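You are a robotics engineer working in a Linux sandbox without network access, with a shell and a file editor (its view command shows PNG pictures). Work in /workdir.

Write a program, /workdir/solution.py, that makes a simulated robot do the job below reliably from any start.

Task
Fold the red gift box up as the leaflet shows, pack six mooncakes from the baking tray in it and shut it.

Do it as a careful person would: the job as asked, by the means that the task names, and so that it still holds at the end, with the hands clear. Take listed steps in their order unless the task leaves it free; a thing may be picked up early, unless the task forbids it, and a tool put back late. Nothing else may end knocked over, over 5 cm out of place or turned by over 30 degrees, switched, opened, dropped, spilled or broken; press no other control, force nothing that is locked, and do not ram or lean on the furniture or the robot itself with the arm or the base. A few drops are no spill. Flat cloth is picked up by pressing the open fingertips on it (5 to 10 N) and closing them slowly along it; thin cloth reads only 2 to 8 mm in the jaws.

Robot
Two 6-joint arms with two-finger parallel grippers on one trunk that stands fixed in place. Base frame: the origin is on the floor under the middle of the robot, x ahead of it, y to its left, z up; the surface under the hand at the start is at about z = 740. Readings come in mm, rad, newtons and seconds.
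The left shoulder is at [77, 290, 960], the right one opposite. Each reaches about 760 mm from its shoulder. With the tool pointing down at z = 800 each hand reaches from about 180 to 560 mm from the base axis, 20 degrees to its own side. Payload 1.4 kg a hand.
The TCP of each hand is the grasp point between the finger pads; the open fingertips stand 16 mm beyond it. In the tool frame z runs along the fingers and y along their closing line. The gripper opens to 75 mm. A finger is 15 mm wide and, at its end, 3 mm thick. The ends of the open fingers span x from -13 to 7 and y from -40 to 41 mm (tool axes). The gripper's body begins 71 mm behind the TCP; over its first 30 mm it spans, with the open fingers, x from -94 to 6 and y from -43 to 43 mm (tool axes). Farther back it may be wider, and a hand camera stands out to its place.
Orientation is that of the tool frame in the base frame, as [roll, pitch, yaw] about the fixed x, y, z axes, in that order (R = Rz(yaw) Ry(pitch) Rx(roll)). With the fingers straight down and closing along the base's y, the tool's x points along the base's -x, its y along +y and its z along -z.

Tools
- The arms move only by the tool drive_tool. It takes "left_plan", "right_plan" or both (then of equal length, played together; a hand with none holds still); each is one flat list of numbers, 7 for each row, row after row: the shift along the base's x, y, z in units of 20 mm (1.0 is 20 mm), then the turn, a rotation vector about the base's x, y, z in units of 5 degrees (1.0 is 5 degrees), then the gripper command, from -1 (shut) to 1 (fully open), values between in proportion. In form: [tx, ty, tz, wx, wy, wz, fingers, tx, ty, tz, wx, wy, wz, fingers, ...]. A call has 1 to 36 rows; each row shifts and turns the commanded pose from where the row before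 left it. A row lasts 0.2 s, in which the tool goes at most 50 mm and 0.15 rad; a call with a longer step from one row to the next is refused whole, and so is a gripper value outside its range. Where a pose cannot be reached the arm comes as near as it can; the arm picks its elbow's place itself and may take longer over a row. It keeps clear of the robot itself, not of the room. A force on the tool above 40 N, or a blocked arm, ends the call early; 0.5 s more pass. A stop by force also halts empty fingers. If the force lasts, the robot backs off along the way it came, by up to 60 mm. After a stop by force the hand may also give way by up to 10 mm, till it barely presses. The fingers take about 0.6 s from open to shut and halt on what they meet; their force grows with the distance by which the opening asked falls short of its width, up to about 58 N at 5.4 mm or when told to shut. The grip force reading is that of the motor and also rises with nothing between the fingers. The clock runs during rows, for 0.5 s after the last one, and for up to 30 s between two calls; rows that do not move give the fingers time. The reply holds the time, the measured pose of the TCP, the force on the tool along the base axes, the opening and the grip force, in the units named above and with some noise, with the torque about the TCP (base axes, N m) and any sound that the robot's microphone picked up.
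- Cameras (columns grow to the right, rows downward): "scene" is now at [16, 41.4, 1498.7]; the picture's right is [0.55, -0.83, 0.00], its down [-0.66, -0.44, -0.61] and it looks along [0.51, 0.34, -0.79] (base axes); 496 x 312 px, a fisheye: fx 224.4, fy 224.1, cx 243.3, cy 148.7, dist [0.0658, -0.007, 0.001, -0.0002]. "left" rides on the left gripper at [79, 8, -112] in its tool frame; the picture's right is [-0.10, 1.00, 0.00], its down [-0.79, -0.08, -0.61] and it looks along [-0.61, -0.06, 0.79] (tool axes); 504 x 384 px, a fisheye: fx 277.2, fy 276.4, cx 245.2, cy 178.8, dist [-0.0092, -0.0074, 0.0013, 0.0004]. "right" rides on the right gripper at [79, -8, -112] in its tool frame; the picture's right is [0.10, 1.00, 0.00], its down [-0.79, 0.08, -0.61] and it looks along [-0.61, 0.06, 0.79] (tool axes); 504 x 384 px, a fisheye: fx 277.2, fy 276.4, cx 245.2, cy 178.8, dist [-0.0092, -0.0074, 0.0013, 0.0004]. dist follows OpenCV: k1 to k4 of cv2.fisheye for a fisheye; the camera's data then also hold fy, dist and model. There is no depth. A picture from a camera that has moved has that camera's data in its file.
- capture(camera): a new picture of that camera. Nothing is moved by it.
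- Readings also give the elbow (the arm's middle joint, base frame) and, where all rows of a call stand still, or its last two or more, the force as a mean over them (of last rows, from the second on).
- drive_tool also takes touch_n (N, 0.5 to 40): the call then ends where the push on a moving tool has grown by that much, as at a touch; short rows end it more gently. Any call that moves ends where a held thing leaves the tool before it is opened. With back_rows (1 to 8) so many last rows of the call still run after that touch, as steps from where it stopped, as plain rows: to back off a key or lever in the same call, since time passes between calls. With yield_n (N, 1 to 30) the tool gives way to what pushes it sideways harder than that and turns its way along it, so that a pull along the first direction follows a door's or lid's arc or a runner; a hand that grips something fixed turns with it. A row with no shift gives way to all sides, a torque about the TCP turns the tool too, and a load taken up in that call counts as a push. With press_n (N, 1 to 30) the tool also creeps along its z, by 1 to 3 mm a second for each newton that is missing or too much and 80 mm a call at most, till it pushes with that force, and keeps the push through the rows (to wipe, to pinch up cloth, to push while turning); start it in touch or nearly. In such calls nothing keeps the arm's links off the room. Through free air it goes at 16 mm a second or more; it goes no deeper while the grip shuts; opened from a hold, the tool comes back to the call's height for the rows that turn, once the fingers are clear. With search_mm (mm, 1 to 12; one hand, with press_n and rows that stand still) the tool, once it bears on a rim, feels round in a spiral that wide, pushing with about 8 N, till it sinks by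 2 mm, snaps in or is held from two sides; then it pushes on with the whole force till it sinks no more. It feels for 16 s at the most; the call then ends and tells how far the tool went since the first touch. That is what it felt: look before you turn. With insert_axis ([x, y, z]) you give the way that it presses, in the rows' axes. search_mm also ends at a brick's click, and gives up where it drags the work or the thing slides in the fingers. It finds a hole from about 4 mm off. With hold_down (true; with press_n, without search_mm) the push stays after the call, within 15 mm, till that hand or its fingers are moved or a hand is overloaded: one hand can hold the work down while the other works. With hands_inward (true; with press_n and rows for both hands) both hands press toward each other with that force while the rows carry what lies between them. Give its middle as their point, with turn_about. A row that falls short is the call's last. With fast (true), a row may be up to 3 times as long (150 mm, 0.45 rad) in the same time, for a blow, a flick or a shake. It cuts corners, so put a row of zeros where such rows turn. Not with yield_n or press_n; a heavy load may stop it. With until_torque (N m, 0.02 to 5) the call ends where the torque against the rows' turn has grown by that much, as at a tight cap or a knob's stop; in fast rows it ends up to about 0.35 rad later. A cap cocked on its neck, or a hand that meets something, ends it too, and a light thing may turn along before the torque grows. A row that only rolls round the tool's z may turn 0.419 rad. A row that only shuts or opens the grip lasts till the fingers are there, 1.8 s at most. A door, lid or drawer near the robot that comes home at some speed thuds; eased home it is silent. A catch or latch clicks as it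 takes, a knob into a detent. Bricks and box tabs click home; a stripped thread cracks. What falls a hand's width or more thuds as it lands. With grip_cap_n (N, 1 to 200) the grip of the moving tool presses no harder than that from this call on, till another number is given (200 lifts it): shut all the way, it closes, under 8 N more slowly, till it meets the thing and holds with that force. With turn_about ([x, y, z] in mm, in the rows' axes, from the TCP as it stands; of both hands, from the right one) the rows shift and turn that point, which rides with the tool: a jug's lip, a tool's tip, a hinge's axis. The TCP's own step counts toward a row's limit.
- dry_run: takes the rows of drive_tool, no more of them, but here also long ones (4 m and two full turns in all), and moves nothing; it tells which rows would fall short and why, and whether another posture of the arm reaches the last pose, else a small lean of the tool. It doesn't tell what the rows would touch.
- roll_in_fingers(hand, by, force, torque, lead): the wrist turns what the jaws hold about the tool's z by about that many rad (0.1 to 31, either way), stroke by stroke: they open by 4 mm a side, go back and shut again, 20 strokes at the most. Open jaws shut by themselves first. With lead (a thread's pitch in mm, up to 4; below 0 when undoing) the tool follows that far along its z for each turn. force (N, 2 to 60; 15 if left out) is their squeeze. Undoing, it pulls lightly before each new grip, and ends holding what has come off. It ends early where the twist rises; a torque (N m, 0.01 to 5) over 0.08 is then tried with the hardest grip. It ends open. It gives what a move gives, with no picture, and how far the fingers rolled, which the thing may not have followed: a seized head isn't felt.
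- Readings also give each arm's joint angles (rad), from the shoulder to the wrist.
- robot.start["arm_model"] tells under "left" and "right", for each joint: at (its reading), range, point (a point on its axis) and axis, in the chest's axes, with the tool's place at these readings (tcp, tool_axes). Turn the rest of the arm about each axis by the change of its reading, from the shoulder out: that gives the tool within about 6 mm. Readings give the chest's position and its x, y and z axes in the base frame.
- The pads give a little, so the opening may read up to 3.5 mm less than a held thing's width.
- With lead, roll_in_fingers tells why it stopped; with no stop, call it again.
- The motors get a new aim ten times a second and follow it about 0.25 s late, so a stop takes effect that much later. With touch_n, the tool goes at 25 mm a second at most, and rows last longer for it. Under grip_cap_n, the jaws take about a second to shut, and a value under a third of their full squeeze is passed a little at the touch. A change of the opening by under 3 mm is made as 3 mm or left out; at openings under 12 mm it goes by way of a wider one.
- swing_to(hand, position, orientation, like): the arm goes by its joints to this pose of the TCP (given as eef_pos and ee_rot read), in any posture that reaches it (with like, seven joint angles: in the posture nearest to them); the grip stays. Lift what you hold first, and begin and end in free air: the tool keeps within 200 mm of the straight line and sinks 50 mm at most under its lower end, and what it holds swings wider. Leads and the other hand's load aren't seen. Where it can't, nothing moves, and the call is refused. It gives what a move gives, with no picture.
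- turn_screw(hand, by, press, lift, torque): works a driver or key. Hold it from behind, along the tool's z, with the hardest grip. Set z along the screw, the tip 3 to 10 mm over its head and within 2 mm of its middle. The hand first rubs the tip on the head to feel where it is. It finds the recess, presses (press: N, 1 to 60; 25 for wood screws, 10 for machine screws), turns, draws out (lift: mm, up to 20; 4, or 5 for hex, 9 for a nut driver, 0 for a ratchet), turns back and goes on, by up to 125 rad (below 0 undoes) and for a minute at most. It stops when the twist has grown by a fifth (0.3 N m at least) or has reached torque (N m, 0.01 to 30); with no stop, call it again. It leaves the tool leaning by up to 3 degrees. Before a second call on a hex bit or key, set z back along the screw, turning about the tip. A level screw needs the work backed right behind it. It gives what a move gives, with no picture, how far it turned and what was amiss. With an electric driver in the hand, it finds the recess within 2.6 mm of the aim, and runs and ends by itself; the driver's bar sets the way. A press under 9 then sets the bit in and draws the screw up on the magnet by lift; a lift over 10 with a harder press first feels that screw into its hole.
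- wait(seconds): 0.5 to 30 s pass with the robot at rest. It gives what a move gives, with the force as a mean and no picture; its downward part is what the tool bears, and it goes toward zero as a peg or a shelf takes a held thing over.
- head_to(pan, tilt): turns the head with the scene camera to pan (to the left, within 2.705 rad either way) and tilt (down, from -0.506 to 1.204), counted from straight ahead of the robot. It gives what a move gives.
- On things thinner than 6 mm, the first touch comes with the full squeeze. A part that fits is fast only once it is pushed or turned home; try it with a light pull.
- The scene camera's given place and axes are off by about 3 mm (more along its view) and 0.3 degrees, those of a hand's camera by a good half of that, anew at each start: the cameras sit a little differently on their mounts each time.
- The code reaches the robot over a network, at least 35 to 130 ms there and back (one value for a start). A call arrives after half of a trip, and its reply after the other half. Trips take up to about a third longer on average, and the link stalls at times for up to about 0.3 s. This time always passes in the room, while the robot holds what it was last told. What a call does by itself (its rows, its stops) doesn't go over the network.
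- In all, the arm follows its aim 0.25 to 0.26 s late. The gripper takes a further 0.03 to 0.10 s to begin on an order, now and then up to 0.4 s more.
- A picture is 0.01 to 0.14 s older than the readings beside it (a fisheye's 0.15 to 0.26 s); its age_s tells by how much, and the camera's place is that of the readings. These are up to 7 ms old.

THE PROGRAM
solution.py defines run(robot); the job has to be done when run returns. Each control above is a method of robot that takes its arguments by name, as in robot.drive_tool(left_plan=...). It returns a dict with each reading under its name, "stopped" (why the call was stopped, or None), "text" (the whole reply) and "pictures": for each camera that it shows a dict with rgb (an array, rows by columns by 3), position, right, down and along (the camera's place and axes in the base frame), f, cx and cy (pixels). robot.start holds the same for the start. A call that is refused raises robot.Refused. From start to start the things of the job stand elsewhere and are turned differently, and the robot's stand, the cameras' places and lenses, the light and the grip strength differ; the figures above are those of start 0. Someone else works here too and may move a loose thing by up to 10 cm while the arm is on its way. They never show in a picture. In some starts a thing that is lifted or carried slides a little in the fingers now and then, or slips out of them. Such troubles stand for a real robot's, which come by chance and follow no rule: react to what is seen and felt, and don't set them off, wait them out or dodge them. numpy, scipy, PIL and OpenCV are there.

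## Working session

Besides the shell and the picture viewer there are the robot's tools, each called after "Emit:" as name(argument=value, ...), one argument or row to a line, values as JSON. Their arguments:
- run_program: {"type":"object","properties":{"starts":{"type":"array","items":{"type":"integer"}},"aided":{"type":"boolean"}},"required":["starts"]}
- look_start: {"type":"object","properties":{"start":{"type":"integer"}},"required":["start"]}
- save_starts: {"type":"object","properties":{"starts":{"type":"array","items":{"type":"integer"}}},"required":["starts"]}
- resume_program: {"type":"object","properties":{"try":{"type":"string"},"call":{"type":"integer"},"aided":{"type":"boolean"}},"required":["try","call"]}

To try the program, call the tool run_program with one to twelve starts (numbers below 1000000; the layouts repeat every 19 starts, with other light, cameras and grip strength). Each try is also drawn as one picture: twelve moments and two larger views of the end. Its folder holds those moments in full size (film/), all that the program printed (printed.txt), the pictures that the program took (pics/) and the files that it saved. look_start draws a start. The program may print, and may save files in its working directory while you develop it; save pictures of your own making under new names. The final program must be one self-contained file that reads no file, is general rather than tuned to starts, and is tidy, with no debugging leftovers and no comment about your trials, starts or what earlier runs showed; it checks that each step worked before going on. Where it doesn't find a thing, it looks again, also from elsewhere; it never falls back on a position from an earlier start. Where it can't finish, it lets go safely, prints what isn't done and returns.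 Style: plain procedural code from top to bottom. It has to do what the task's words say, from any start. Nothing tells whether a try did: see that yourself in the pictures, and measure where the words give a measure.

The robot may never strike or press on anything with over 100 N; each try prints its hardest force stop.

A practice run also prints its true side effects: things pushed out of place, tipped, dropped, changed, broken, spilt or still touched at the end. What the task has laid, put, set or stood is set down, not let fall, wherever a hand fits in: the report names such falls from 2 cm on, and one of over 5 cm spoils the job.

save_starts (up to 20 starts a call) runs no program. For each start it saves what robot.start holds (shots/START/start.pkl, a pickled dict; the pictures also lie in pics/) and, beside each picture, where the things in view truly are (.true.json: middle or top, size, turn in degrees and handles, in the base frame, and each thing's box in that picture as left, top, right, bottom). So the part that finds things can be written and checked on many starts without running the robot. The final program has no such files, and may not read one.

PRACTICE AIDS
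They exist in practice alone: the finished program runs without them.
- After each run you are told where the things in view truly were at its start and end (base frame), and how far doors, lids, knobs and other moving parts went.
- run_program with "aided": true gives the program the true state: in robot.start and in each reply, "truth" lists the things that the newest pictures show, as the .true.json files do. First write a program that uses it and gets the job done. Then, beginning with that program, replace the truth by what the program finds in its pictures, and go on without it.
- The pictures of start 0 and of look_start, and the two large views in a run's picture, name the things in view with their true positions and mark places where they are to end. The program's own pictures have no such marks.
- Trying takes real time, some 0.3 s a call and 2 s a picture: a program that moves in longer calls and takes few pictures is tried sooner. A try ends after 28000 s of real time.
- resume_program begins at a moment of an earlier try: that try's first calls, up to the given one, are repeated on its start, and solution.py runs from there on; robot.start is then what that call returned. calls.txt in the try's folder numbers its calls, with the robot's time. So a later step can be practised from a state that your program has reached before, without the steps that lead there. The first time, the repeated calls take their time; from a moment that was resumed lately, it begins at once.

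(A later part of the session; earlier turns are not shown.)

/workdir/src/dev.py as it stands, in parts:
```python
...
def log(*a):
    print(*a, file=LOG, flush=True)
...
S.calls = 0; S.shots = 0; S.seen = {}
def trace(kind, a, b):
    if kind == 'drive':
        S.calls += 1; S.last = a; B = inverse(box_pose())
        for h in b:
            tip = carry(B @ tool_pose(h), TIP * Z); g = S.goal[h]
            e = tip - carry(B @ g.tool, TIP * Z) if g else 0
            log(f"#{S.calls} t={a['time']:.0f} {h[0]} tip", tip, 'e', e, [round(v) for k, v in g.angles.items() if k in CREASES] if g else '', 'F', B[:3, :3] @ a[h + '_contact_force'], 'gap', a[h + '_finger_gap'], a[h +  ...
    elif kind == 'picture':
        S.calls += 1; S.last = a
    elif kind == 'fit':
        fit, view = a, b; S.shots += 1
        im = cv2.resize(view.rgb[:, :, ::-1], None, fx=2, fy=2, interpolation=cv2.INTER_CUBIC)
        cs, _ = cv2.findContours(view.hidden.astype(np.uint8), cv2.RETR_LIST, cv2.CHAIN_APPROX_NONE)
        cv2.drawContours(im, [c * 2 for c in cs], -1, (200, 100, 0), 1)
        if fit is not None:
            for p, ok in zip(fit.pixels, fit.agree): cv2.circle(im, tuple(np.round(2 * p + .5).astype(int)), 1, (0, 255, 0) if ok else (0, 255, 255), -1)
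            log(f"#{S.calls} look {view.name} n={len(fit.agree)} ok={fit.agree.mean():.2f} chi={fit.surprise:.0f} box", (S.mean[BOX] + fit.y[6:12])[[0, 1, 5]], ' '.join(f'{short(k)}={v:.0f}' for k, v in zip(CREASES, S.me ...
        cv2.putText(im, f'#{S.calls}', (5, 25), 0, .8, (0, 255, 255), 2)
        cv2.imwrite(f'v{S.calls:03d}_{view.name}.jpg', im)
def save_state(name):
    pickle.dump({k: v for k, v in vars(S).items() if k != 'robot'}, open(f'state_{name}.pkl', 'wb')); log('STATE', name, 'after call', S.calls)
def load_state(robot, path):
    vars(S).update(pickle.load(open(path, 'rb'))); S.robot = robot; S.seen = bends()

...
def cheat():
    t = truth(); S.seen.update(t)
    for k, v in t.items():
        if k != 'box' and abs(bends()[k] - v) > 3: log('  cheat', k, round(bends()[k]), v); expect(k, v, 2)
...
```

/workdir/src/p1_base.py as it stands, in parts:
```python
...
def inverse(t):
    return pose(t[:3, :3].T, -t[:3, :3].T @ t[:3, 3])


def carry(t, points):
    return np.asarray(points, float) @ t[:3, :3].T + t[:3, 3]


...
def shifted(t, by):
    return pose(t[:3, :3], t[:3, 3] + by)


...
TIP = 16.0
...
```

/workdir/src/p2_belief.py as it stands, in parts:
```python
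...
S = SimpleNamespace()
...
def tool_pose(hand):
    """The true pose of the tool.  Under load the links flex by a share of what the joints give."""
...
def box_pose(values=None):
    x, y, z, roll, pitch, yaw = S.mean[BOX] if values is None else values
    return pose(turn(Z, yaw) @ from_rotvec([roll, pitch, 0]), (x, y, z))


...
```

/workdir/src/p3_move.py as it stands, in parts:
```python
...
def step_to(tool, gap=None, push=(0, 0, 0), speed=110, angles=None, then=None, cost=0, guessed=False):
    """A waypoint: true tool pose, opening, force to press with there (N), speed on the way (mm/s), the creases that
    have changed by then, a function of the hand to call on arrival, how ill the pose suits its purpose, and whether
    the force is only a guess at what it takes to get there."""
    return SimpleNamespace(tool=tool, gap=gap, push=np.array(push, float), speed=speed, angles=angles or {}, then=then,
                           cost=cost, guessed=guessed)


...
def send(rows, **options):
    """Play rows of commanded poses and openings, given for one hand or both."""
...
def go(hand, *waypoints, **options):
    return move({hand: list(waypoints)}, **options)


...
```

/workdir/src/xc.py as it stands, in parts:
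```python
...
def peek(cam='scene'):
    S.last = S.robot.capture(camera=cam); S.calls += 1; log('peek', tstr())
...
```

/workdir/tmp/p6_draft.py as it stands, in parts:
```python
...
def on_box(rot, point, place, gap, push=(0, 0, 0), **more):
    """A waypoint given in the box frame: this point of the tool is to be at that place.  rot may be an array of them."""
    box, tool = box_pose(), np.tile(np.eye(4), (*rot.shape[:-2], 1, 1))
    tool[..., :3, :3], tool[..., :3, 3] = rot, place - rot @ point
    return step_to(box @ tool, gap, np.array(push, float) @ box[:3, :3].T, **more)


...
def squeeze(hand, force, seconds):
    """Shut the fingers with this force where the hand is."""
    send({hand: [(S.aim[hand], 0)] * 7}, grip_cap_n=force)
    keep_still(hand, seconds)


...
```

```bash
cd /workdir/src; cat p4_vision.py; cat build.sh ../last.sh ../sum.sh; cat ../tmp/off.py; cat ../runs/060_start2/log.txt | cut -c1-220 | tail -30
```

```text
# ---------------------------------------------------------------- seeing

def project(view, points):
    """Pixels of base-frame points in a fisheye picture."""
    q = (np.asarray(points, float) - view.pose[:3, 3]) @ view.pose[:3, :3]
    r = np.hypot(q[..., 0], q[..., 1]) + 1e-9
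    a = np.arctan2(r, q[..., 2])
    d = a * np.polyval([*view.dist[::-1], 1], np.minimum(a, 1.6) ** 2) / r
    return view.centre + view.focal * q[..., :2] * d[..., None]


def rays(view, pixels):
    p = (np.asarray(pixels, float) - view.centre) / view.focal
    d = np.linalg.norm(p, axis=-1) + 1e-9
    a = d
    for _ in range(8):
        a = d / np.polyval([*view.dist[::-1], 1], a ** 2)
    return np.concatenate([p * (np.sin(a) / d)[..., None], np.cos(a)[..., None]], -1) @ view.pose[:3, :3].T


def on_level(view, pixels, z):
    r = rays(view, pixels)
    return view.pose[:3, 3] + r * ((z - view.pose[2, 3]) / np.minimum(r[..., 2], -1e-3))[..., None]


def camera_pose(view, mean):
    """Where the camera truly stood, under these values of the belief."""
    if view.name == "scene":
        return view.given @ nudged(np.eye(4), mean[HEAD])
    hidden = mean[ARMS[view.name]]
    tool = true_tool(S.arm[view.name], view.q, view.read, view.sense, hidden)
    return tool @ inverse(view.read) @ view.given @ nudged(np.eye(4), hidden[SEAT])


def fill_hull(mask, view, corners):
    """Mark in a mask what a convex body covers."""
    t = np.linspace(0, 1, 5)[:, None, None, None]
    points = (corners[:, None] * t + corners[None] * (1 - t)).reshape(-1, 3)
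    points = points[unit(points - view.pose[:3, 3]) @ view.pose[:3, 2] > 0.1]
    if len(points) > 3:
        cv2.fillConvexPoly(mask, cv2.convexHull(project(view, points).round().astype(np.int32)), 1)


def robot_mask(view):
    """The pixels that the robot itself may cover, and the lens's black corners."""
    mask = np.zeros(view.rgb.shape[:2], np.uint8)
    cube = np.array([(x, y, z) for x in (-1, 1) for y in (-1, 1) for z in (-1, 1)])
    for hand in HANDS:
        tool, parts = tool_pose(hand), gripper_parts(S.now[hand + "_finger_gap"])
        for part in parts[:-1] if hand == view.name else parts:
            fill_hull(mask, view, carry(tool, part))
        if hand != view.name:
            links = arm_spheres(hand, tool[None], 0)[0, len(HAND_RADII):]
            for a, b in zip(links, links[1:]):
                fill_hull(mask, view, np.vstack([a + 34 * cube, b + 34 * cube]))
    if view.name == "scene":
        for y in range(-350, 400, 100):
            fill_hull(mask, view, cube * (90, 50, 14) + (89, y, 848))
    black = (cv2.blur(view.rgb.max(2), (3, 3)) < 10).astype(np.uint8)
    return cv2.dilate(mask | black, np.ones((5, 5) if view.name == "scene" else (9, 9), np.uint8)) > 0


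def take_picture(name):
    """A picture with its camera's pose, a map of how red each pixel is, and the robot's mask."""
    reply = S.robot.capture(camera=name)
    shot = reply["pictures"][name]
    axes = Rotation.from_matrix(np.transpose([shot["right"], shot["down"], shot["along"]])).as_matrix()
    view = SimpleNamespace(name=name, rgb=np.asarray(shot["rgb"]), given=pose(axes, shot["position"]), dist=shot["dist"],
                           focal=np.array([shot["f"], shot["fy"]]), centre=np.array([shot["cx"], shot["cy"]]))
    if name != "scene":
        view.q, view.read, view.sense = read_joints(name), read_pose(name), S.sense[name].copy()
    view.pose = camera_pose(view, S.mean)
    view.smooth = gaussian_filter(view.rgb.astype(np.float32), (0.6, 0.6, 0))
    view.hidden = robot_mask(view)
    r, g, b = np.moveaxis(view.smooth, 2, 0)
    view.red = (r - g > 0.38 * r) & (r - g > 12) & (g - b < 0.5 * (r - g))
    trace("picture", reply, view)
    return view


def edge_samples():
    """Points along the cut edges of the blank and its slots: panel, place and outward direction."""
    samples = []
    for index, panel in enumerate(PANELS.values()):
        outline = panel.outline
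        for a, b in zip(outline, np.roll(outline, -1, 0)):
            length, along = np.linalg.norm(b - a), unit(b - a)
            for s in np.linspace(3, length - 3, int(length / 5)) if length > 8 else ():
                samples.append((index, *(a + s * along), -along[1], along[0]))
    samples = np.array(samples)
    return samples[:, 0].astype(int), samples[:, 1:3], samples[:, 3:5]


EDGE_PANEL, EDGE_PLACE, EDGE_OUT = edge_samples()


def placed_panels(box, angles):
    """The pose of each panel in the base frame, as one array."""
    return box_pose(box) @ np.array(list(panel_poses(dict(zip(CREASES, angles))).values()))


def box_silhouette(view, panels):
    """The box as it would look: for each pixel (at twice the resolution) whether card covers it."""
    mask = np.zeros(np.multiply(view.rgb.shape[:2], 2), np.uint8)
    t = np.linspace(0, 1, 8, endpoint=False)[None, :, None]
    for place, panel in zip(panels, PANELS.values()):
        rim = (panel.outline[:, None] * (1 - t) + np.roll(panel.outline, -1, 0)[:, None] * t).reshape(-1, 2)
        for z in (0, CARD / 2, CARD):
            pixels = project(view, carry(place, np.c_[rim, np.full(len(rim), z)]))
            cv2.fillPoly(mask, [np.round(32 * pixels + 8).astype(np.int32)], 1, shift=4)
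    return mask


def at_pixels(image, pixels, order=0, outside=0):
    return map_coordinates(image, [pixels[..., 1], pixels[..., 0]], order=order, cval=outside)


def outline_points(view, panels):
    """The edge samples that lie on the box's outline in this view: panel, place in it, pixel, outward normal."""
    places = panels[EDGE_PANEL]

    def pixel(flat, z):
        local = np.c_[flat, np.broadcast_to(z, len(flat))]
        return project(view, np.einsum("nij,nj->ni", places[:, :3, :3], local) + places[:, :3, 3])
    middle = pixel(EDGE_PLACE, CARD / 2)
    along = pixel(EDGE_PLACE + EDGE_OUT[:, ::-1] * (1, -1), CARD / 2) - middle
    normal = unit(along[:, ::-1] * (1, -1))
    normal *= np.sign(((pixel(EDGE_PLACE + EDGE_OUT, CARD / 2) - middle) * normal).sum(1))[:, None]
    z = np.where(((pixel(EDGE_PLACE, CARD) - middle) * normal).sum(1) > 0, CARD, 0)
    pixels = pixel(EDGE_PLACE, z)
    card = box_silhouette(view, panels)
    good = np.linalg.norm(along, axis=1) > 0.08
    for s, covered in ((-1.5, 1), (1.5, 0), (3.5, 0)):
        good &= (at_pixels(card, 2 * (pixels + s * normal) + 0.5, outside=2) == covered)
        good &= at_pixels(view.hidden.view(np.uint8), pixels + s * normal, outside=1) == 0
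    return EDGE_PANEL[good], np.c_[EDGE_PLACE, z][good], pixels[good], normal[good]


def find_edges(view, pixels, normals, reach):
    """Along each normal, the nearest place within reach where red card ends: offset, and whether found."""
    s = np.arange(-np.ceil(reach.max()) - 3, np.ceil(reach.max()) + 3.1, 0.5)
    line = pixels[:, None] + s[None, :, None] * normals[:, None]
    r, g, b = (at_pixels(view.smooth[..., i], line, 1, np.nan) for i in range(3))
    red, hidden = r - g, at_pixels(view.hidden.view(np.uint8), line, outside=1) > 0
    share = red / (r + 8)
    ends = (share[:, :-10] > 0.36) & (g - b < 0.5 * red)[:, :-10] & (red[:, 10:] < 0.45 * red[:, :-10]) & (share[:, 10:] < 0.27)
    ends &= ~hidden[:, 10:] & ~hidden[:, :-10] & (np.abs(s[5:-5]) <= reach[:, None])
    score = np.where(ends, np.nan_to_num(red[:, 4:-6] - red[:, 6:-4]) / (1 + (s[5:-5] / reach[:, None]) ** 2), 0)
    best = score.argmax(1)
    window = red[np.arange(len(best))[:, None], best[:, None] + np.arange(11)]
    inside = (window - window[:, -1:]) / (window[:, :1] - window[:, -1:] + 1e-6)
    offset = s[best] - 0.25 + 0.5 * np.clip(inside, -0.2, 1.2).sum(1)
    return np.nan_to_num(offset), (score.max(1) > 0) & np.isfinite(offset)


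def fit_box(view):
    """Fit camera pose, box pose and creases to the box's outline in a picture, starting from the belief."""
    view.pose = start = camera_pose(view, S.mean)
    link = np.zeros((26, 110))
    link[6:, :20] = np.eye(20)
    for i in np.arange(110)[HEAD if view.name == "scene" else ARMS[view.name]]:
        link[:6, i] = difference(camera_pose(view, S.mean + 0.1 * np.eye(110)[i]), start) / 0.1
    prior = link @ S.cov @ link.T + 1e-6 * np.eye(26)
    firm, spread, y = np.linalg.inv(prior), prior, np.zeros(26)

    def place(y):
        view.pose = nudged(start, y[:6])
        return placed_panels(S.mean[BOX] + y[6:12], S.mean[BENDS] + y[12:])
    for shrink in (1, 0.7, 0.5, 0.35, 0.2, 0.1, 0, 0):
        panel, local, pixels, normals = outline_points(view, place(y))
        if len(panel) < 12:
            view.pose = start
            return None
        jac = np.empty((len(panel), 26))
        for i in range(26):
            places = place(y + 0.05 * np.eye(26)[i])[panel]
            moved = project(view, np.einsum("nij,nj->ni", places[:, :3, :3], local) + places[:, :3, 3])
            jac[:, i] = ((moved - pixels) * normals).sum(1) / 0.05
        doubt = np.sqrt(np.einsum("ni,ij,nj->n", jac, spread + shrink ** 2 * prior, jac))
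        reach = np.clip(2.5 * doubt, 2.5, 40)
        offset, found = find_edges(view, pixels, normals, reach)
        step = np.zeros(26)
        for scale in (1, 0.5, 0.25, 0.15):
            weight = found / (1 + ((offset - jac @ step) / np.maximum(scale * reach, 0.5)) ** 2) ** 2
            information = (jac.T * weight) @ jac
            spread = np.linalg.inv(firm + information)
            step = spread @ (jac.T @ (weight * offset) - firm @ y)
        y = y + step
    place(y)
    agree = found & (np.abs(offset - jac @ step) < 1.2)
    return SimpleNamespace(y=y, gain=S.cov @ link.T @ firm, shrink=prior - spread, agree=agree, panel=panel,
                           pixels=pixels, surprise=y @ firm @ y)


def accept(fit):
    S.mean = S.mean + fit.gain @ fit.y
    S.cov = S.cov - fit.gain @ fit.shrink @ fit.gain.T
    S.cov = (S.cov + S.cov.T) / 2


def finger_rims(gap):
    """Points on the outline of both fingers as their own camera sees it (tool frame), and the way along it."""
    rims = []
    for s in (1, -1):
        corners = np.array([(6, 22, -50), (6, 7, -13), (6, 1.7, TIP), (6, 0, TIP), (-6, 0, TIP), (-28, 0, -13)])
        corners = (corners + (0, gap / 2, 0)) * (1, s, 1)
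        for i, count in ((0, 6), (1, 12), (4, 12)):
            a, b = corners[i], corners[i + 1]
            rims += [(a + t * (b - a), s * unit(b - a)) for t in np.linspace(0.15, 0.85, count)]
    return np.array(rims)[:, 0], np.array(rims)[:, 1]


def fit_fingers(view):
    """Learn how the camera sits on its hand from the fingers' outline against the red card."""
    index = np.arange(110)[ARMS[view.name]][SEAT]
    points, along = finger_rims(S.now[view.name + "_finger_gap"])
    prior, y, mount = S.cov[np.ix_(index, index)], np.zeros(6), inverse(view.read) @ view.given

    def pixels(y, points):
        lens = SimpleNamespace(**{**vars(view), "pose": mount @ nudged(np.eye(4), S.mean[index] + y)})
        return project(lens, points)
    bare = SimpleNamespace(smooth=view.smooth, hidden=np.zeros_like(view.hidden))
    for reach in (9, 5, 2.5):
        here = pixels(y, points)
        inward = unit((pixels(y, points + along) - here)[:, ::-1] * (1, -1))
        offset, found = find_edges(bare, here, inward, np.full(len(here), reach))
        jac = np.transpose([((pixels(y + 0.05 * e, points) - here) * inward).sum(1) / 0.05 for e in np.eye(6)])
        weight = found / (1 + (2 * offset / reach) ** 2) ** 2
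        spread = np.linalg.inv(np.linalg.inv(prior) + (jac.T * weight) @ jac)
        y = y + spread @ (jac.T @ (weight * offset) - np.linalg.solve(prior, y))
    trace("fingers", offset, found)
    if found.sum() > 15:
        accept(SimpleNamespace(y=y, gain=S.cov[:, index] @ np.linalg.inv(prior), shrink=prior - spread))


def search_box(view):
    """Find the box anywhere on the table, with its creases as believed, by the red area it covers."""
    small = view.red[::2, ::2].astype(np.float32) - 0.5
    small[view.hidden[::2, ::2]] = 0
    points = []
    for place, panel in zip(panel_poses(bends()).values(), PANELS.values()):
        low, high = panel.outline.min(0), panel.outline.max(0)
        grid = np.mgrid[low[0] + 4:high[0]:16, low[1] + 4:high[1]:16].reshape(2, -1).T
        grid = grid[[cv2.pointPolygonTest(panel.outline.astype(np.float32), tuple(p), False) > 0 for p in grid]]
        points.append(carry(place, np.c_[grid, np.zeros(len(grid))]))
    points = np.vstack(points)
    best = (-np.inf, None)
    places = np.mgrid[150:640:12, -150:480:12].reshape(2, -1).T
    for yaw in range(-60, 110, 5):
        cloud = points @ turn(Z, yaw).T + TABLE * Z
        score = at_pixels(small, project(view, cloud[None] + np.c_[places, 0 * places[:, 0]][:, None]) / 2).sum(1)
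        best = max(best, (score.max(), (*places[score.argmax()], yaw)))
    for index, value, spread in zip((0, 1, 5), best[1], (10, 10, 4)):
        forget(index, value, spread)
    return best[0] / len(points)


def look(name):
    """Take a picture and learn from it.  Returns the share of the box's outline that was where the fit has it."""
    view = take_picture(name)
    if name != "scene" and S.now[name + "_finger_gap"] > 70:
        fit_fingers(view)
    fit = fit_box(view)
    trace("fit", fit, view)
    if fit is None:
        return 0.0
    if fit.agree.mean() > 0.5:
        accept(fit)
    return fit.agree.mean()

#!/bin/bash
cd /workdir/src; cat p1_base.py p2_belief.py p3_move.py p4_vision.py $( ls p[5-8]_*.py 2>/dev/null ) dev.py "$@" > ../solution.py; python3 -m py_compile ../solution.py
#!/bin/bash
cd /workdir/runs; d=$(ls -d */ | tail -1); echo $d; cat ${d}log.txt ${d}printed.txt 2>/dev/null | sed 's/ gap \([0-9.]*\) \([0-9.]*\)/ g\1,\2/; s/box=\[\([^]]*\)\]/\1/; s/  */ /g' | cut -c1-${1:-230}
#!/bin/bash
cd /workdir; d=${2:-$(ls -d runs/* | tail -1)}; echo $d; grep -E "PLAN|DRY|^wait|STATE|cheat|look scene|Error|Failed|stop|blocked|force|line " $d/log.txt | sed 's/box=\[\([^]]*\)\]/\1/; s/ cam \[[^]]*\]//; s/  */ /g; s/\[ /[/g; s/\. / /g' | cut -c1-230 | tail -${1:-70}
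import sys, os, time, pickle
os.chdir('/workdir/tmp')
exec(open('/workdir/solution.py').read())
class Fake:
    start = pickle.load(open('/workdir/shots/3/start.pkl','rb'))
begin(Fake)
def setbox(x,y,yaw,**a):
    S.mean[[0,1,5]]=x,y,yaw; S.mean[BENDS]=0
    for k,v in a.items():
        for i,c in enumerate(CREASES):
            if c==k or c.endswith(' '+k): S.mean[BENDS.start+i]=v
from collections import Counter
def why(hand, path, touched):
    arm=S.arm[hand]; q=joints_for(arm,np.array([p.tool for p in path]))
    low = np.maximum(arm.range[:, 0], (-180, -180, 25, -180, 10, -180)); high = np.minimum(arm.range[:, 1], (180, 180, 180, 180, 170, 180))
    m=np.stack([q-low,high-q])
    if m.min()<5:
        i=np.unravel_index(m.argmin(),m.shape); return f"J{i[2]+1}{'-+'[i[0]]}", m.min()-5
    names=["table",*PANELS,*S.things]; worst=(99,)
    for k,p in enumerate(path):
        c=arm_spheres(hand,p.tool[None],p.gap)
        blocks=[block(pose(place=(0, 0, TABLE - 500)), (4000, 4000, 1000)), *box_blocks(p.angles), *S.things.values()]
        g=distances(c,blocks)[0]; near=[n in touched for n in names]; g[:FINGER_ENDS,near]=np.inf; g[:50,near]+=8
        i=np.unravel_index(g.argmin(),g.shape); part='tip' if i[0]<34 else 'fing' if i[0]<50 else 'body' if i[0]<71 else 'cam' if i[0]<74 else 'link'
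        worst=min(worst,(g.min(),f'{names[i[1]]}/{part}@{k}'))
        a=aim_for(hand,q[k],0,p.push); ca=arm_spheres(hand,a[None],p.gap)
        worst=min(worst,(distances(c,BODY)[:,:-3].min()-5,f'plate@{k}'),(distances(ca,BODY)[:,:-3].min()-8,f'plateaim@{k}'),(room_from_robot(c)-4.9,'self'),(room_from_robot(ca)-7.9,'selfaim'))
        if slack(arm,joints_for(arm,a))<1.5: return 'aimslack',0
    return ('ok ' if worst[0]>=2 else '')+worst[1], worst[0]
def WHY(job):
    S.blocks={}
    for h in HANDS:
        c=Counter(); best={}
        for cost,st in job[0]:
            r,v=why(h,st(),('table',*job[1])); c[r]+=1; best[r]=max(best.get(r,-999),v)
        print('     ',h,[(k,n,round(best[k])) for k,n in c.most_common(9)])
def T(name,job,w=False):
    t=time.time(); c,touched,h=job; b=choose(c,('table',*touched),h); print('  ',name,show(b),round(time.time()-t,1))
    if w: WHY(job)
    return b
#148 t=378 r tip [-63.2 -22.3  43.5] e [ 3.1  5.7 -3.1] [90, 90, 15] F [-2.3 -0.3  5.5] gap 48.9 0.2  | box=[439 179 741  18   0] ls=91 top=97 inner=13 front=91 rfe=94 rs=91 
   gain 0.83 [-0.   0.  -6.9]
#149 t=379 r tip [-62.3 -21.9  41. ] e [4.3 6.1 1.8] [90, 90, 30] F [-0.1 -0.2  6. ] gap 44.9 0.0  | box=[439 179 741  18   0] ls=91 top=98 inner=17 front=91 rfe=94 rs=91 
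   gain 0.88 [-0.   0.  -5.7]
  cheat top 0 97.6
  cheat inner 0 17.1
  cheat front 31 90.6
  cheat right side 83 90.8
STATE rolled after call 149
#150 t=380 r tip [-62.9 -22.2  39. ] e [3.8 5.8 2.7] [] F [-0.1  1.5  6.3] gap 44.9 0.0  | box=[439 179 741  18   0] ls=91 
#151 t=384 r tip [-67.  -22.6  37.6] e [-0.4  5.4  1.3] [] F [-2.3 -0.4  6.1] gap 14.7 22.3  | box=[438 179 741  17   0] ls=91 inner=58 rfe=92 lfe=92 
angles: [0.895, 1.107, 0.0, 0.873, 0.918, 1.229, -0.902]
right_elbow: [220.0, -100.0, 1078.2]
right joints allow a turn about the tool's z of: [2.967, -1.047]
chest position: [-0.0, 0.1, 959.9]
chest axes: [[1.0, 0.0, 0.0002], [0.0, 1.0, 0.0001], [-0.0002, -0.0001, 1.0]]
head pan, tilt: [0.353, 1.1]
STATE sq1 after call 151
#152 t=386 r tip [-67.1 -22.8  37.5] e [-0.4  5.2  1.2] [] F [1.8 2.2 8.1] gap 14.1 60.0  | box=[438 179 741  17   0] ls=91 inner=59 rfe=92 lfe=92 
wait box=[438 179 741  17   0] ls=91 inner=60 rfe=91 lfe=92
, 0.14]
right_finger_gap: 13.9
right_grip_force: 59.9
right_joint angles: [0.895, 1.103, 0.0, 0.878, 0.913, 1.23, -0.904]
right_elbow: [220.2, -100.0, 1079.1]
chest position: [-0.0, 0.1, 959.9]
chest axes: [[1.0, 0.0, 0.0003], [0.0, 1.0, 0.0001], [-0.0003, -0.0001, 1.0]]
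head pan, tilt: [0.353, 1.1]
STATE sq2 after call 153
peek box=[438 179 741  17   0] ls=91 inner=60 rfe=91 lfe=92 rbe=-2
```

```bash
cd /workdir/src; cat > x9.py <<'EOF'
@guarded
def run(robot):
    load_state(robot, '/workdir/runs/060_start2/state_sq1.pkl')
    hand = 'right'; g = S.goal[hand]; U = box_pose()[:3, 0]
    send({hand: [(S.aim[hand], 27)] * 3}, grip_cap_n=200); cheat()
    here = tool_pose(hand)
    for z in (30, 22, 13):
        tip = carry(inverse(box_pose()) @ here, TIP * Z)
        go(hand, step_to(shifted(here, (z - tip[2]) * Z + (-66.5 - tip[0]) * U), 27, -9 * Z, speed=40))
    save_state('deep')
    squeeze(hand, 25, 0); log(S.last['text'][:200])
    squeeze(hand, 200, 1); log(S.last['text'][:200])
    send({hand: [(S.aim[hand], 44)] * 3}, grip_cap_n=200)
    g = S.goal[hand]
    go(hand, step_to(shifted(g.tool, -80 * g.tool[:3, 2]), 44))
    peek(); peek('right'); save_state('locked')
EOF
./build.sh xc.py x9.py
```

```text
(no output)
```

Emit:
resume_program(
  try="060_start2",
  call=151,
  aided=true,
)

```text
start 2: the program ran to its end; ended at 397 s after 11 calls; force stops 0; side effects: giftbox left side is still touched; picture: runs/061_start2/film.png
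truly, at the start (base frame, mm): red gift box middle [438.0, 181.0, 741.0], turned -72.0 degrees; mooncake middle [402.0, -154.0, 756.0], turned 135.0 degrees; red gift box inside top [439.0, 182.0, 743.0], turned -72.0 degrees; mooncake middle [322.0, -145.0, 756.0], turned 101.0 degrees; mooncake middle [410.0, -74.0, 756.0], turned 118.0 degrees; mooncake middle [330.0, -66.0, 756.0], turned 84.0 degrees; mooncake middle [489.0, -82.0, 756.0], turned 152.0 degrees; mooncake middle [481.0, -162.0, 756.0], turned 169.0 degrees; baking tray middle [406.0, -114.0, 746.0], turned -96.0 degrees; red gift box inner wall middle [289.0, 133.0, 741.0], turned to -0.0 degrees (shut 90.0, open 0.0); red gift box wall top middle [315.0, 142.0, 741.0], turned to -0.0 degrees (shut 90.0, open 0.0); red gift box front wall middle [341.0, 150.0, 741.0], turned to -0.0 degrees (shut 90.0, open 0.0); red gift box right front ear middle [379.0, 30.0, 741.0], turned to -0.0 degrees (shut 90.0, open 0.0); red gift box left front ear middle [302.0, 270.0, 741.0], turned to -0.0 degrees (shut 90.0, open 0.0); red gift box right side middle [476.0, 61.0, 741.0], turned to 0.0 degrees (shut 90.0, open 0.0); yellow t-shirt middle [616.0, -312.0, 752.0], its own corners (two of the hem, then the upper outer ends) [[491.0, -241.0, 742.0], [504.0, -238.0, 752.0], [592.0, -322.0, 756.0], [597.0, -338.0, 745.0]], the middle of its top edge [518.0, -383.0, 749.0], 25% lying open
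truly, at the end (base frame, mm): red gift box middle [438.0, 179.0, 741.0], turned -72.0 degrees; mooncake middle [402.0, -154.0, 756.0], turned 135.0 degrees; red gift box inside top [440.0, 180.0, 743.0], turned -72.0 degrees; mooncake middle [322.0, -145.0, 756.0], turned 101.0 degrees; mooncake middle [410.0, -74.0, 756.0], turned 118.0 degrees; mooncake middle [330.0, -66.0, 756.0], turned 84.0 degrees; mooncake middle [489.0, -82.0, 756.0], turned 152.0 degrees; mooncake middle [481.0, -162.0, 756.0], turned 169.0 degrees; red gift box left side middle [408.0, 276.0, 766.0], turned to 91.2 degrees (shut 90.0, open 0.0); red gift box left front ear middle [347.0, 226.0, 765.0], turned to 89.6 degrees (shut 90.0, open 0.0); red gift box right front ear middle [390.0, 88.0, 767.0], turned to 89.6 degrees (shut 90.0, open 0.0); red gift box wall top middle [368.0, 157.0, 791.0], turned to 77.8 degrees (shut 90.0, open 0.0); red gift box inner wall middle [372.0, 158.0, 768.0], turned to 101.2 degrees (shut 90.0, open 0.0); red gift box front wall middle [365.0, 156.0, 766.0], turned to 89.6 degrees (shut 90.0, open 0.0); red gift box left back ear middle [487.0, 272.0, 765.0], turned to 88.7 degrees (shut 90.0, open 0.0); red gift box right side middle [469.0, 82.0, 766.0], turned to 88.6 degrees (shut 90.0, open 0.0)
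truly, parts that move: red gift box inner wall turns from 90 (shut) to 0 (open) degrees: -0 at the start, -0 to 110.6 on the way, 101.2 at the end; red gift box wall top turns from 90 (shut) to 0 (open) degrees: -0 at the start, -0 to 98.6 on the way, 77.8 at the end; red gift box front wall turns from 90 (shut) to 0 (open) degrees: -0 at the start, -0 to 91.1 on the way, 89.6 at the end; red gift box right front ear turns from 90 (shut) to 0 (open) degrees: -0 at the start, -0 to 98.8 on the way, 89.6 at the end; red gift box left front ear turns from 90 (shut) to 0 (open) degrees: -0 at the start, -0 to 105.6 on the way, 89.6 at the end; red gift box right side turns from 90 (shut) to 0 (open) degrees: 0 at the start, 0 to 90.9 on the way, 88.6 at the end; red gift box left side turns from 90 (shut) to 0 (open) degrees: 73.3 at the start, 73.3 to 91.4 on the way, 91.2 at the end; red gift box left back ear turns from 90 (shut) to 0 (open) degrees: 88.7 at the start, 88.7 to 88.7 on the way, 88.7 at the end
```

```bash
/workdir/last.sh
```

```text
061_start2/
#152 t=385 r tip [-64.6 -24.7 34. ] e [ 2.1 3.3 -2.3] [] F [1.3 1.6 4.1] g26.9,0.8 | 438 179 741 17 0 ls=91 top=95 inner=46 front=88 rfe=90 lfe=90 
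 cheat inner 17 46.1
 cheat left front ear 95 89.5
#153 t=386 r tip [-62.9 -26.6 24.1] e [ 3.6 -1.9 -5.9] [] F [2.3 0.4 5.1] g27.1,1.0 | 438 179 741 17 0 ls=91 inner=52 top=97 
#154 t=387 r tip [-63.6 -28.2 5. ] e [ 2.9 -3.5 -17. ] [] F [ 0.2 -0.1 6. ] g27.1,0.9 | 438 179 741 17 0 ls=91 inner=61 top=97 
#155 t=388 r tip [-63.6 -27.7 5. ] e [ 2.9 -3.1 -8. ] [] F [-0.6 -1.2 11.2] g26.9,0.8 | 438 179 741 17 0 ls=91 inner=61 top=97 
STATE deep after call 155
#156 t=390 r tip [-64.7 -27.9 5.3] e [ 1.8 -3.2 -7.7] [] F [-1.4 0.6 10. ] g23.9,19.8 | 438 179 741 17 0 ls=91 inner=71 top=91 
time: 390.4
left_eef_pos: [396.3, 270.0, 769.9]
left_ee_rot: [3.141, 0.035, -2.768]
left_contact_force: [1.6, 0.0, 9.2]
left_mean force: [2.43, 0.27, 8.9]
left_wrist_torque: [0.0, 0.15, 0.04]
left_fin
#157 t=392 r tip [-70.7 -29.8 5.6] e [-4.2 -5.1 -7.4] [] F [ 1.9 0.6 11. ] g8.4,45.8 | 438 179 741 18 0 ls=91 front=90 inner=111 top=70 rs=88 
wait 438 179 741 18 0 ls=91 front=90 inner=111 top=70 rs=88
time: 394.1
left_eef_pos: [396.5, 270.1, 769.9]
left_ee_rot: [3.142, 0.037, -2.768]
left_contact_force: [0.7, 0.7, 10.5]
left_mean force: [1.68, 0.08, 9.95]
left_wrist_torque: [0.03, 0.04, 0.1]
left_f
#159 t=396 r tip [-86.4 -31.4 6.7] e [-19.9 -6.7 -6.3] [] F [-0. -0.1 12.2] g44.1,0.0 | 438 179 741 18 0 ls=91 front=90 inner=105 top=75 
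#160 t=397 r tip [-70.3 -55.2 81.8] e [-3.2 2.8 -3.9] [] F [ 3.3 2.6 -0.9] g44.3,0.1 | 438 179 741 18 0 ls=91 top=78 inner=101 front=90 
peek 438 179 741 18 0 ls=91 top=78 inner=101 front=90
peek 438 179 741 18 0 ls=91 top=78 inner=101 front=90
STATE locked after call 162
```

```bash
cd /workdir/runs/061_start2; ls . pics film | head -60; tail -15 calls.txt | cut -c1-250
```

```text
.:
calls.txt
film
film.png
log.txt
pics
printed.txt
solution.py
state_deep.pkl
state_locked.pkl

film:
00_349s.png
01_349s.png
02_367s.png
03_367s.png
04_367s.png
05_387s.png
06_387s.png
07_397s.png
08_397s.png
09_397s.png
10_397s.png
11_397s.png

pics:
203_scene.json
203_scene.png
204_right.json
204_right.png
148 377.9 s drive_tool
149 379.3 s drive_tool
150 380.1 s drive_tool
151 384.2 s drive_tool
152 385.4 s drive_tool
153 386.2 s drive_tool
154 387.1 s drive_tool
155 388.2 s drive_tool
156 390.4 s drive_tool
157 392.5 s drive_tool
158 394.1 s wait
159 395.6 s drive_tool
160 397.0 s drive_tool
161 397.2 s capture
162 397.3 s capture
```

View /workdir/runs/061_start2/film.png

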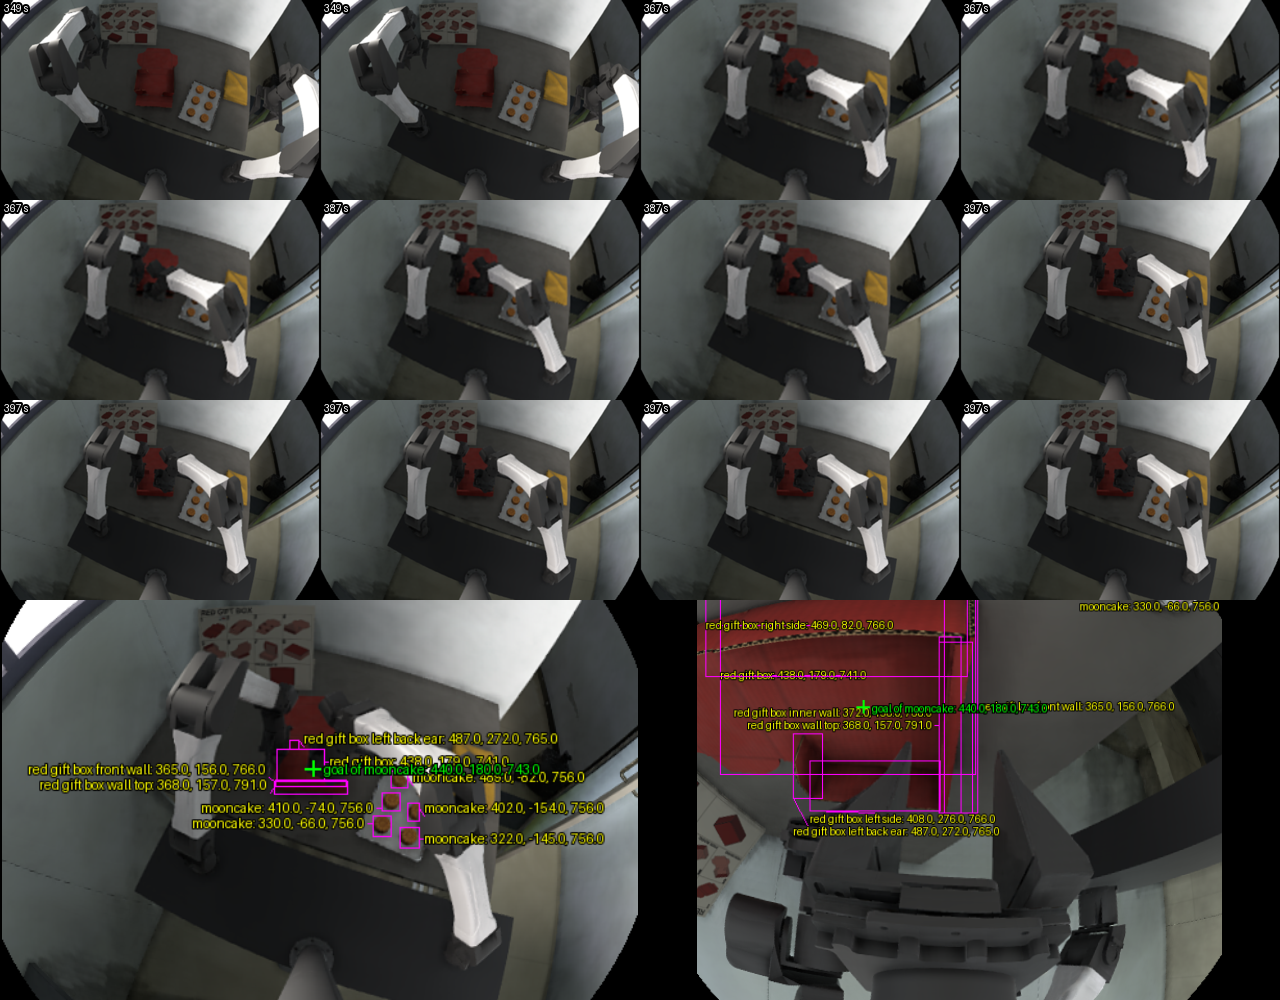

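```bash
cd /workdir/src; python3 - <<'EOF'
s=open('dev.py').read()
s=s.replace("[l for l in a['text'].split('\\n') if 'sound' in l or 'heard' in l or 'short' in l or 'click' in l] or '')","notes(a) or '')")
s=s.replace("def trace(kind","def notes(a): return [l[:120] for l in a['text'].split('\\n') if not l.startswith(('time', 'left_', 'right_', 'chest', 'head pan', 'left joints', 'right joints')) and l.strip()] + [f'{k}={a[k]}' for k in a if 'sound' in k or 'heard' in k]\ndef trace(kind")
open('dev.py','w').write(s)
EOF
cat > x9.py <<'EOF'
@guarded
def run(robot):
    load_state(robot, '/workdir/runs/061_start2/state_deep.pkl')
    hand = 'right'; g = S.goal[hand]; U = box_pose()[:3, 0]
    rot = box_pose()[:3, :3].T @ g.tool[:3, :3]
    squeeze(hand, 200, 1); log(list(S.last))
    send({hand: [(S.aim[hand], 30)] * 3}, grip_cap_n=200)
    go(hand, on_box(rot, TIP * Z, (-73, -10, 70), 30), on_box(rot, TIP * Z, (-73, -10, 70), 0)); peek('right')
    go(hand, on_box(rot, TIP * Z, (-72, -10, 54), 0, speed=30))
    for f in (5, 10, 18, 26):
        go(hand, on_box(rot, TIP * Z, (-72, -10, 54), 0, -f * Z, speed=30))
    go(hand, on_box(rot, TIP * Z, (-72, -10, 54), 0, speed=60), on_box(rot, TIP * Z, (-40, -10, 90), 0))
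    peek(); peek('right'); save_state('locked')
EOF
./build.sh xc.py x9.py
```

```text
(no output)
```

Emit:
resume_program(
  try="061_start2",
  call=155,
  aided=true,
)

```text
start 2: the program ran to its end; ended at 403 s after 11 calls; force stops 0; side effects: giftbox roll is still touched; giftbox left side is still touched; picture: runs/062_start2/film.png
truly, at the start (base frame, mm): red gift box middle [438.0, 181.0, 741.0], turned -72.0 degrees; mooncake middle [402.0, -154.0, 756.0], turned 135.0 degrees; red gift box inside top [439.0, 182.0, 743.0], turned -72.0 degrees; mooncake middle [322.0, -145.0, 756.0], turned 101.0 degrees; mooncake middle [410.0, -74.0, 756.0], turned 118.0 degrees; mooncake middle [330.0, -66.0, 756.0], turned 84.0 degrees; mooncake middle [489.0, -82.0, 756.0], turned 152.0 degrees; mooncake middle [481.0, -162.0, 756.0], turned 169.0 degrees; baking tray middle [406.0, -114.0, 746.0], turned -96.0 degrees; red gift box inner wall middle [289.0, 133.0, 741.0], turned to -0.0 degrees (shut 90.0, open 0.0); red gift box wall top middle [315.0, 142.0, 741.0], turned to -0.0 degrees (shut 90.0, open 0.0); red gift box front wall middle [341.0, 150.0, 741.0], turned to -0.0 degrees (shut 90.0, open 0.0); red gift box right front ear middle [379.0, 30.0, 741.0], turned to -0.0 degrees (shut 90.0, open 0.0); red gift box left front ear middle [302.0, 270.0, 741.0], turned to -0.0 degrees (shut 90.0, open 0.0); red gift box right side middle [476.0, 61.0, 741.0], turned to 0.0 degrees (shut 90.0, open 0.0); yellow t-shirt middle [616.0, -312.0, 752.0], its own corners (two of the hem, then the upper outer ends) [[491.0, -241.0, 742.0], [504.0, -238.0, 752.0], [592.0, -322.0, 756.0], [597.0, -338.0, 745.0]], the middle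 of its top edge [518.0, -383.0, 749.0], 25% lying open
truly, at the end (base frame, mm): red gift box middle [438.0, 179.0, 742.0], turned -73.0 degrees; red gift box inside top [440.0, 180.0, 743.0], turned -73.0 degrees; mooncake middle [410.0, -74.0, 756.0], turned 118.0 degrees; mooncake middle [330.0, -66.0, 756.0], turned 84.0 degrees; mooncake middle [489.0, -82.0, 756.0], turned 152.0 degrees; red gift box left side middle [408.0, 276.0, 766.0], turned to 91.2 degrees (shut 90.0, open 0.0); red gift box wall top middle [368.0, 157.0, 791.0], turned to 84.5 degrees (shut 90.0, open 0.0); red gift box inner wall middle [372.0, 158.0, 767.0], turned to 94.6 degrees (shut 90.0, open 0.0); red gift box front wall middle [365.0, 156.0, 766.0], turned to 89.5 degrees (shut 90.0, open 0.0); red gift box right front ear middle [390.0, 88.0, 767.0], turned to 89.6 degrees (shut 90.0, open 0.0); red gift box left back ear middle [487.0, 271.0, 765.0], turned to 88.7 degrees (shut 90.0, open 0.0); red gift box right side middle [469.0, 82.0, 766.0], turned to 88.9 degrees (shut 90.0, open 0.0); red gift box back wall middle [535.0, 210.0, 742.0], turned to -0.0 degrees (shut 90.0, open 0.0); red gift box right back ear middle [565.0, 111.0, 766.0], turned to -1.9 degrees (shut 90.0, open 0.0); red gift box left lid wing middle [595.0, 350.0, 742.0], turned to 1.3 degrees (shut 90.0, open 0.0); red gift box lid middle [626.0, 238.0, 742.0], turned to -0.0 degrees (shut 90.0, open 0.0)
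truly, parts that move: red gift box inner wall turns from 90 (shut) to 0 (open) degrees: -0 at the start, -0 to 109.6 on the way, 94.6 at the end; red gift box wall top turns from 90 (shut) to 0 (open) degrees: -0 at the start, -0 to 98.2 on the way, 84.5 at the end; red gift box front wall turns from 90 (shut) to 0 (open) degrees: -0 at the start, -0 to 90.6 on the way, 89.5 at the end; red gift box right front ear turns from 90 (shut) to 0 (open) degrees: -0 at the start, -0 to 91.8 on the way, 89.6 at the end; red gift box left front ear turns from 90 (shut) to 0 (open) degrees: -0 at the start, -0 to -0 on the way, -0 at the end; red gift box right side turns from 90 (shut) to 0 (open) degrees: 0 at the start, 0 to 90.9 on the way, 88.9 at the end; red gift box left side turns from 90 (shut) to 0 (open) degrees: 91.2 at the start, 91.2 to 91.2 on the way, 91.2 at the end; red gift box left back ear turns from 90 (shut) to 0 (open) degrees: 88.7 at the start, 88.7 to 88.7 on the way, 88.7 at the end
```

```bash
/workdir/last.sh 400
```

```text
062_start2/
#156 t=391 r tip [-70.5 -30. 5.4] e [-4. -5.3 -7.6] [] F [-2.4 -0.7 11.3] g8.4,59.8 | 438 179 741 18 0 ls=91 inner=110 top=71 rs=88 rbe=-2 
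wait 438 179 741 18 0 ls=91 inner=110 top=71 rs=88 rbe=-2
['stopped', 'text', 'time', 'left_eef_pos', 'left_ee_rot', 'left_contact_force', 'left_mean force', 'left_wrist_torque', 'left_finger_gap', 'left_grip_force', 'left_joint angles', 'left_elbow', 'right_eef_pos', 'right_ee_rot', 'right_contact_force', 'right_mean force', 'right_wrist_torque', 'right_finger_gap', 'right_grip_force', 'right_joint angles', 'right_elbow', 'chest position', 'chest axes',
#158 t=394 r tip [-79.7 -30.6 5.9] e [-13.2 -6. -7.1] [] F [ 0. 0.4 10.1] g30.2,0.0 | 438 179 741 18 0 ls=91 inner=104 top=76 rs=89 rbe=-2 
#159 t=397 r tip [-70.9 -10.2 66.7] e [ 2.1 -0.2 -3.3] [] F [ 9.1 4.6 -0.8] g0.0,42.2 | 438 179 741 17 0 ls=91 top=77 inner=102 rs=89 rbe=-2 
peek 438 179 741 17 0 ls=91 top=77 inner=102 rs=89 rbe=-2
#161 t=398 r tip [-72. -7.8 54.4] e [-0. 2.2 0.4] [] F [2.5 2. 2.5] g0.0,41.7 | 438 179 741 17 0 ls=91 top=79 inner=100 rs=89 rbe=-2 
#162 t=399 r tip [-71.3 -8.8 54.2] e [0.7 1.2 0.2] [] F [4.4 4.3 5.9] g0.0,42.5 | 438 179 741 17 0 ls=91 top=80 inner=99 rs=89 rbe=-2 ['heard: click, click', 'heard=click, click']
#163 t=400 r tip [-70.6 -8.6 55.4] e [1.4 1.4 1.4] [] F [ 3.9 3.1 10. ] g0.0,42.1 | 438 179 741 17 0 ls=91 top=80 inner=99 rs=89 rbe=-2 
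#164 t=402 r tip [-70.6 -8.4 57.1] e [1.4 1.6 3.1] [] F [ 1.1 2.1 16.7] g0.0,42.0 | 438 179 741 17 0 ls=91 top=80 inner=99 rs=89 rbe=-2 
#165 t=403 r tip [-71.3 -8.7 56. ] e [0.7 1.3 2. ] [] F [ 1.5 1.6 26.5] g0.0,41.8 | 438 179 742 17 0 ls=91 top=84 inner=95 rs=89 rbe=-2 
Traceback (most recent call last):
 File "solution.py", line 1459, in run
 try: f(robot)
 ~^^^^^^^
 File "solution.py", line 1494, in run
 go(hand, on_box(rot, TIP * Z, (-72, -10, 54), 0, speed=60), on_box(rot, TIP * Z, (-40, -10, 90), 0))
 ~~^^^^^^^^^^^^^^^^^^^^^^^^^^^^^^^^^^^^^^^^^^^^^^^^^^^^^^^^^^^^^^^^^^^^^^^^^^^^^^^^^^^^^^^^^^^^^^^^^^
 File "solution.py", line 452, in go
 return move({hand: list(waypoints)}, **options)
 File "solution.py", line 435, in move
 rows = {hand: rows_through(hand, path, counts) for hand, path in paths.items()}
 ~~~~~~~~~~~~^^^^^^^^^^^^^^^^^^^^
 File "solution.py", line 386, in rows_through
 raise Failed(f"the {hand} hand cannot reach {np.round(point.tool[:3, 3])} {q}")
<run_path>.Failed: the right hand cannot reach [398. 157. 845.] [ 51.7 76.7 13.7 74.9 71. -51.2]

peek 438 179 742 17 0 ls=91 top=84 inner=95 rs=89 rbe=-2
```

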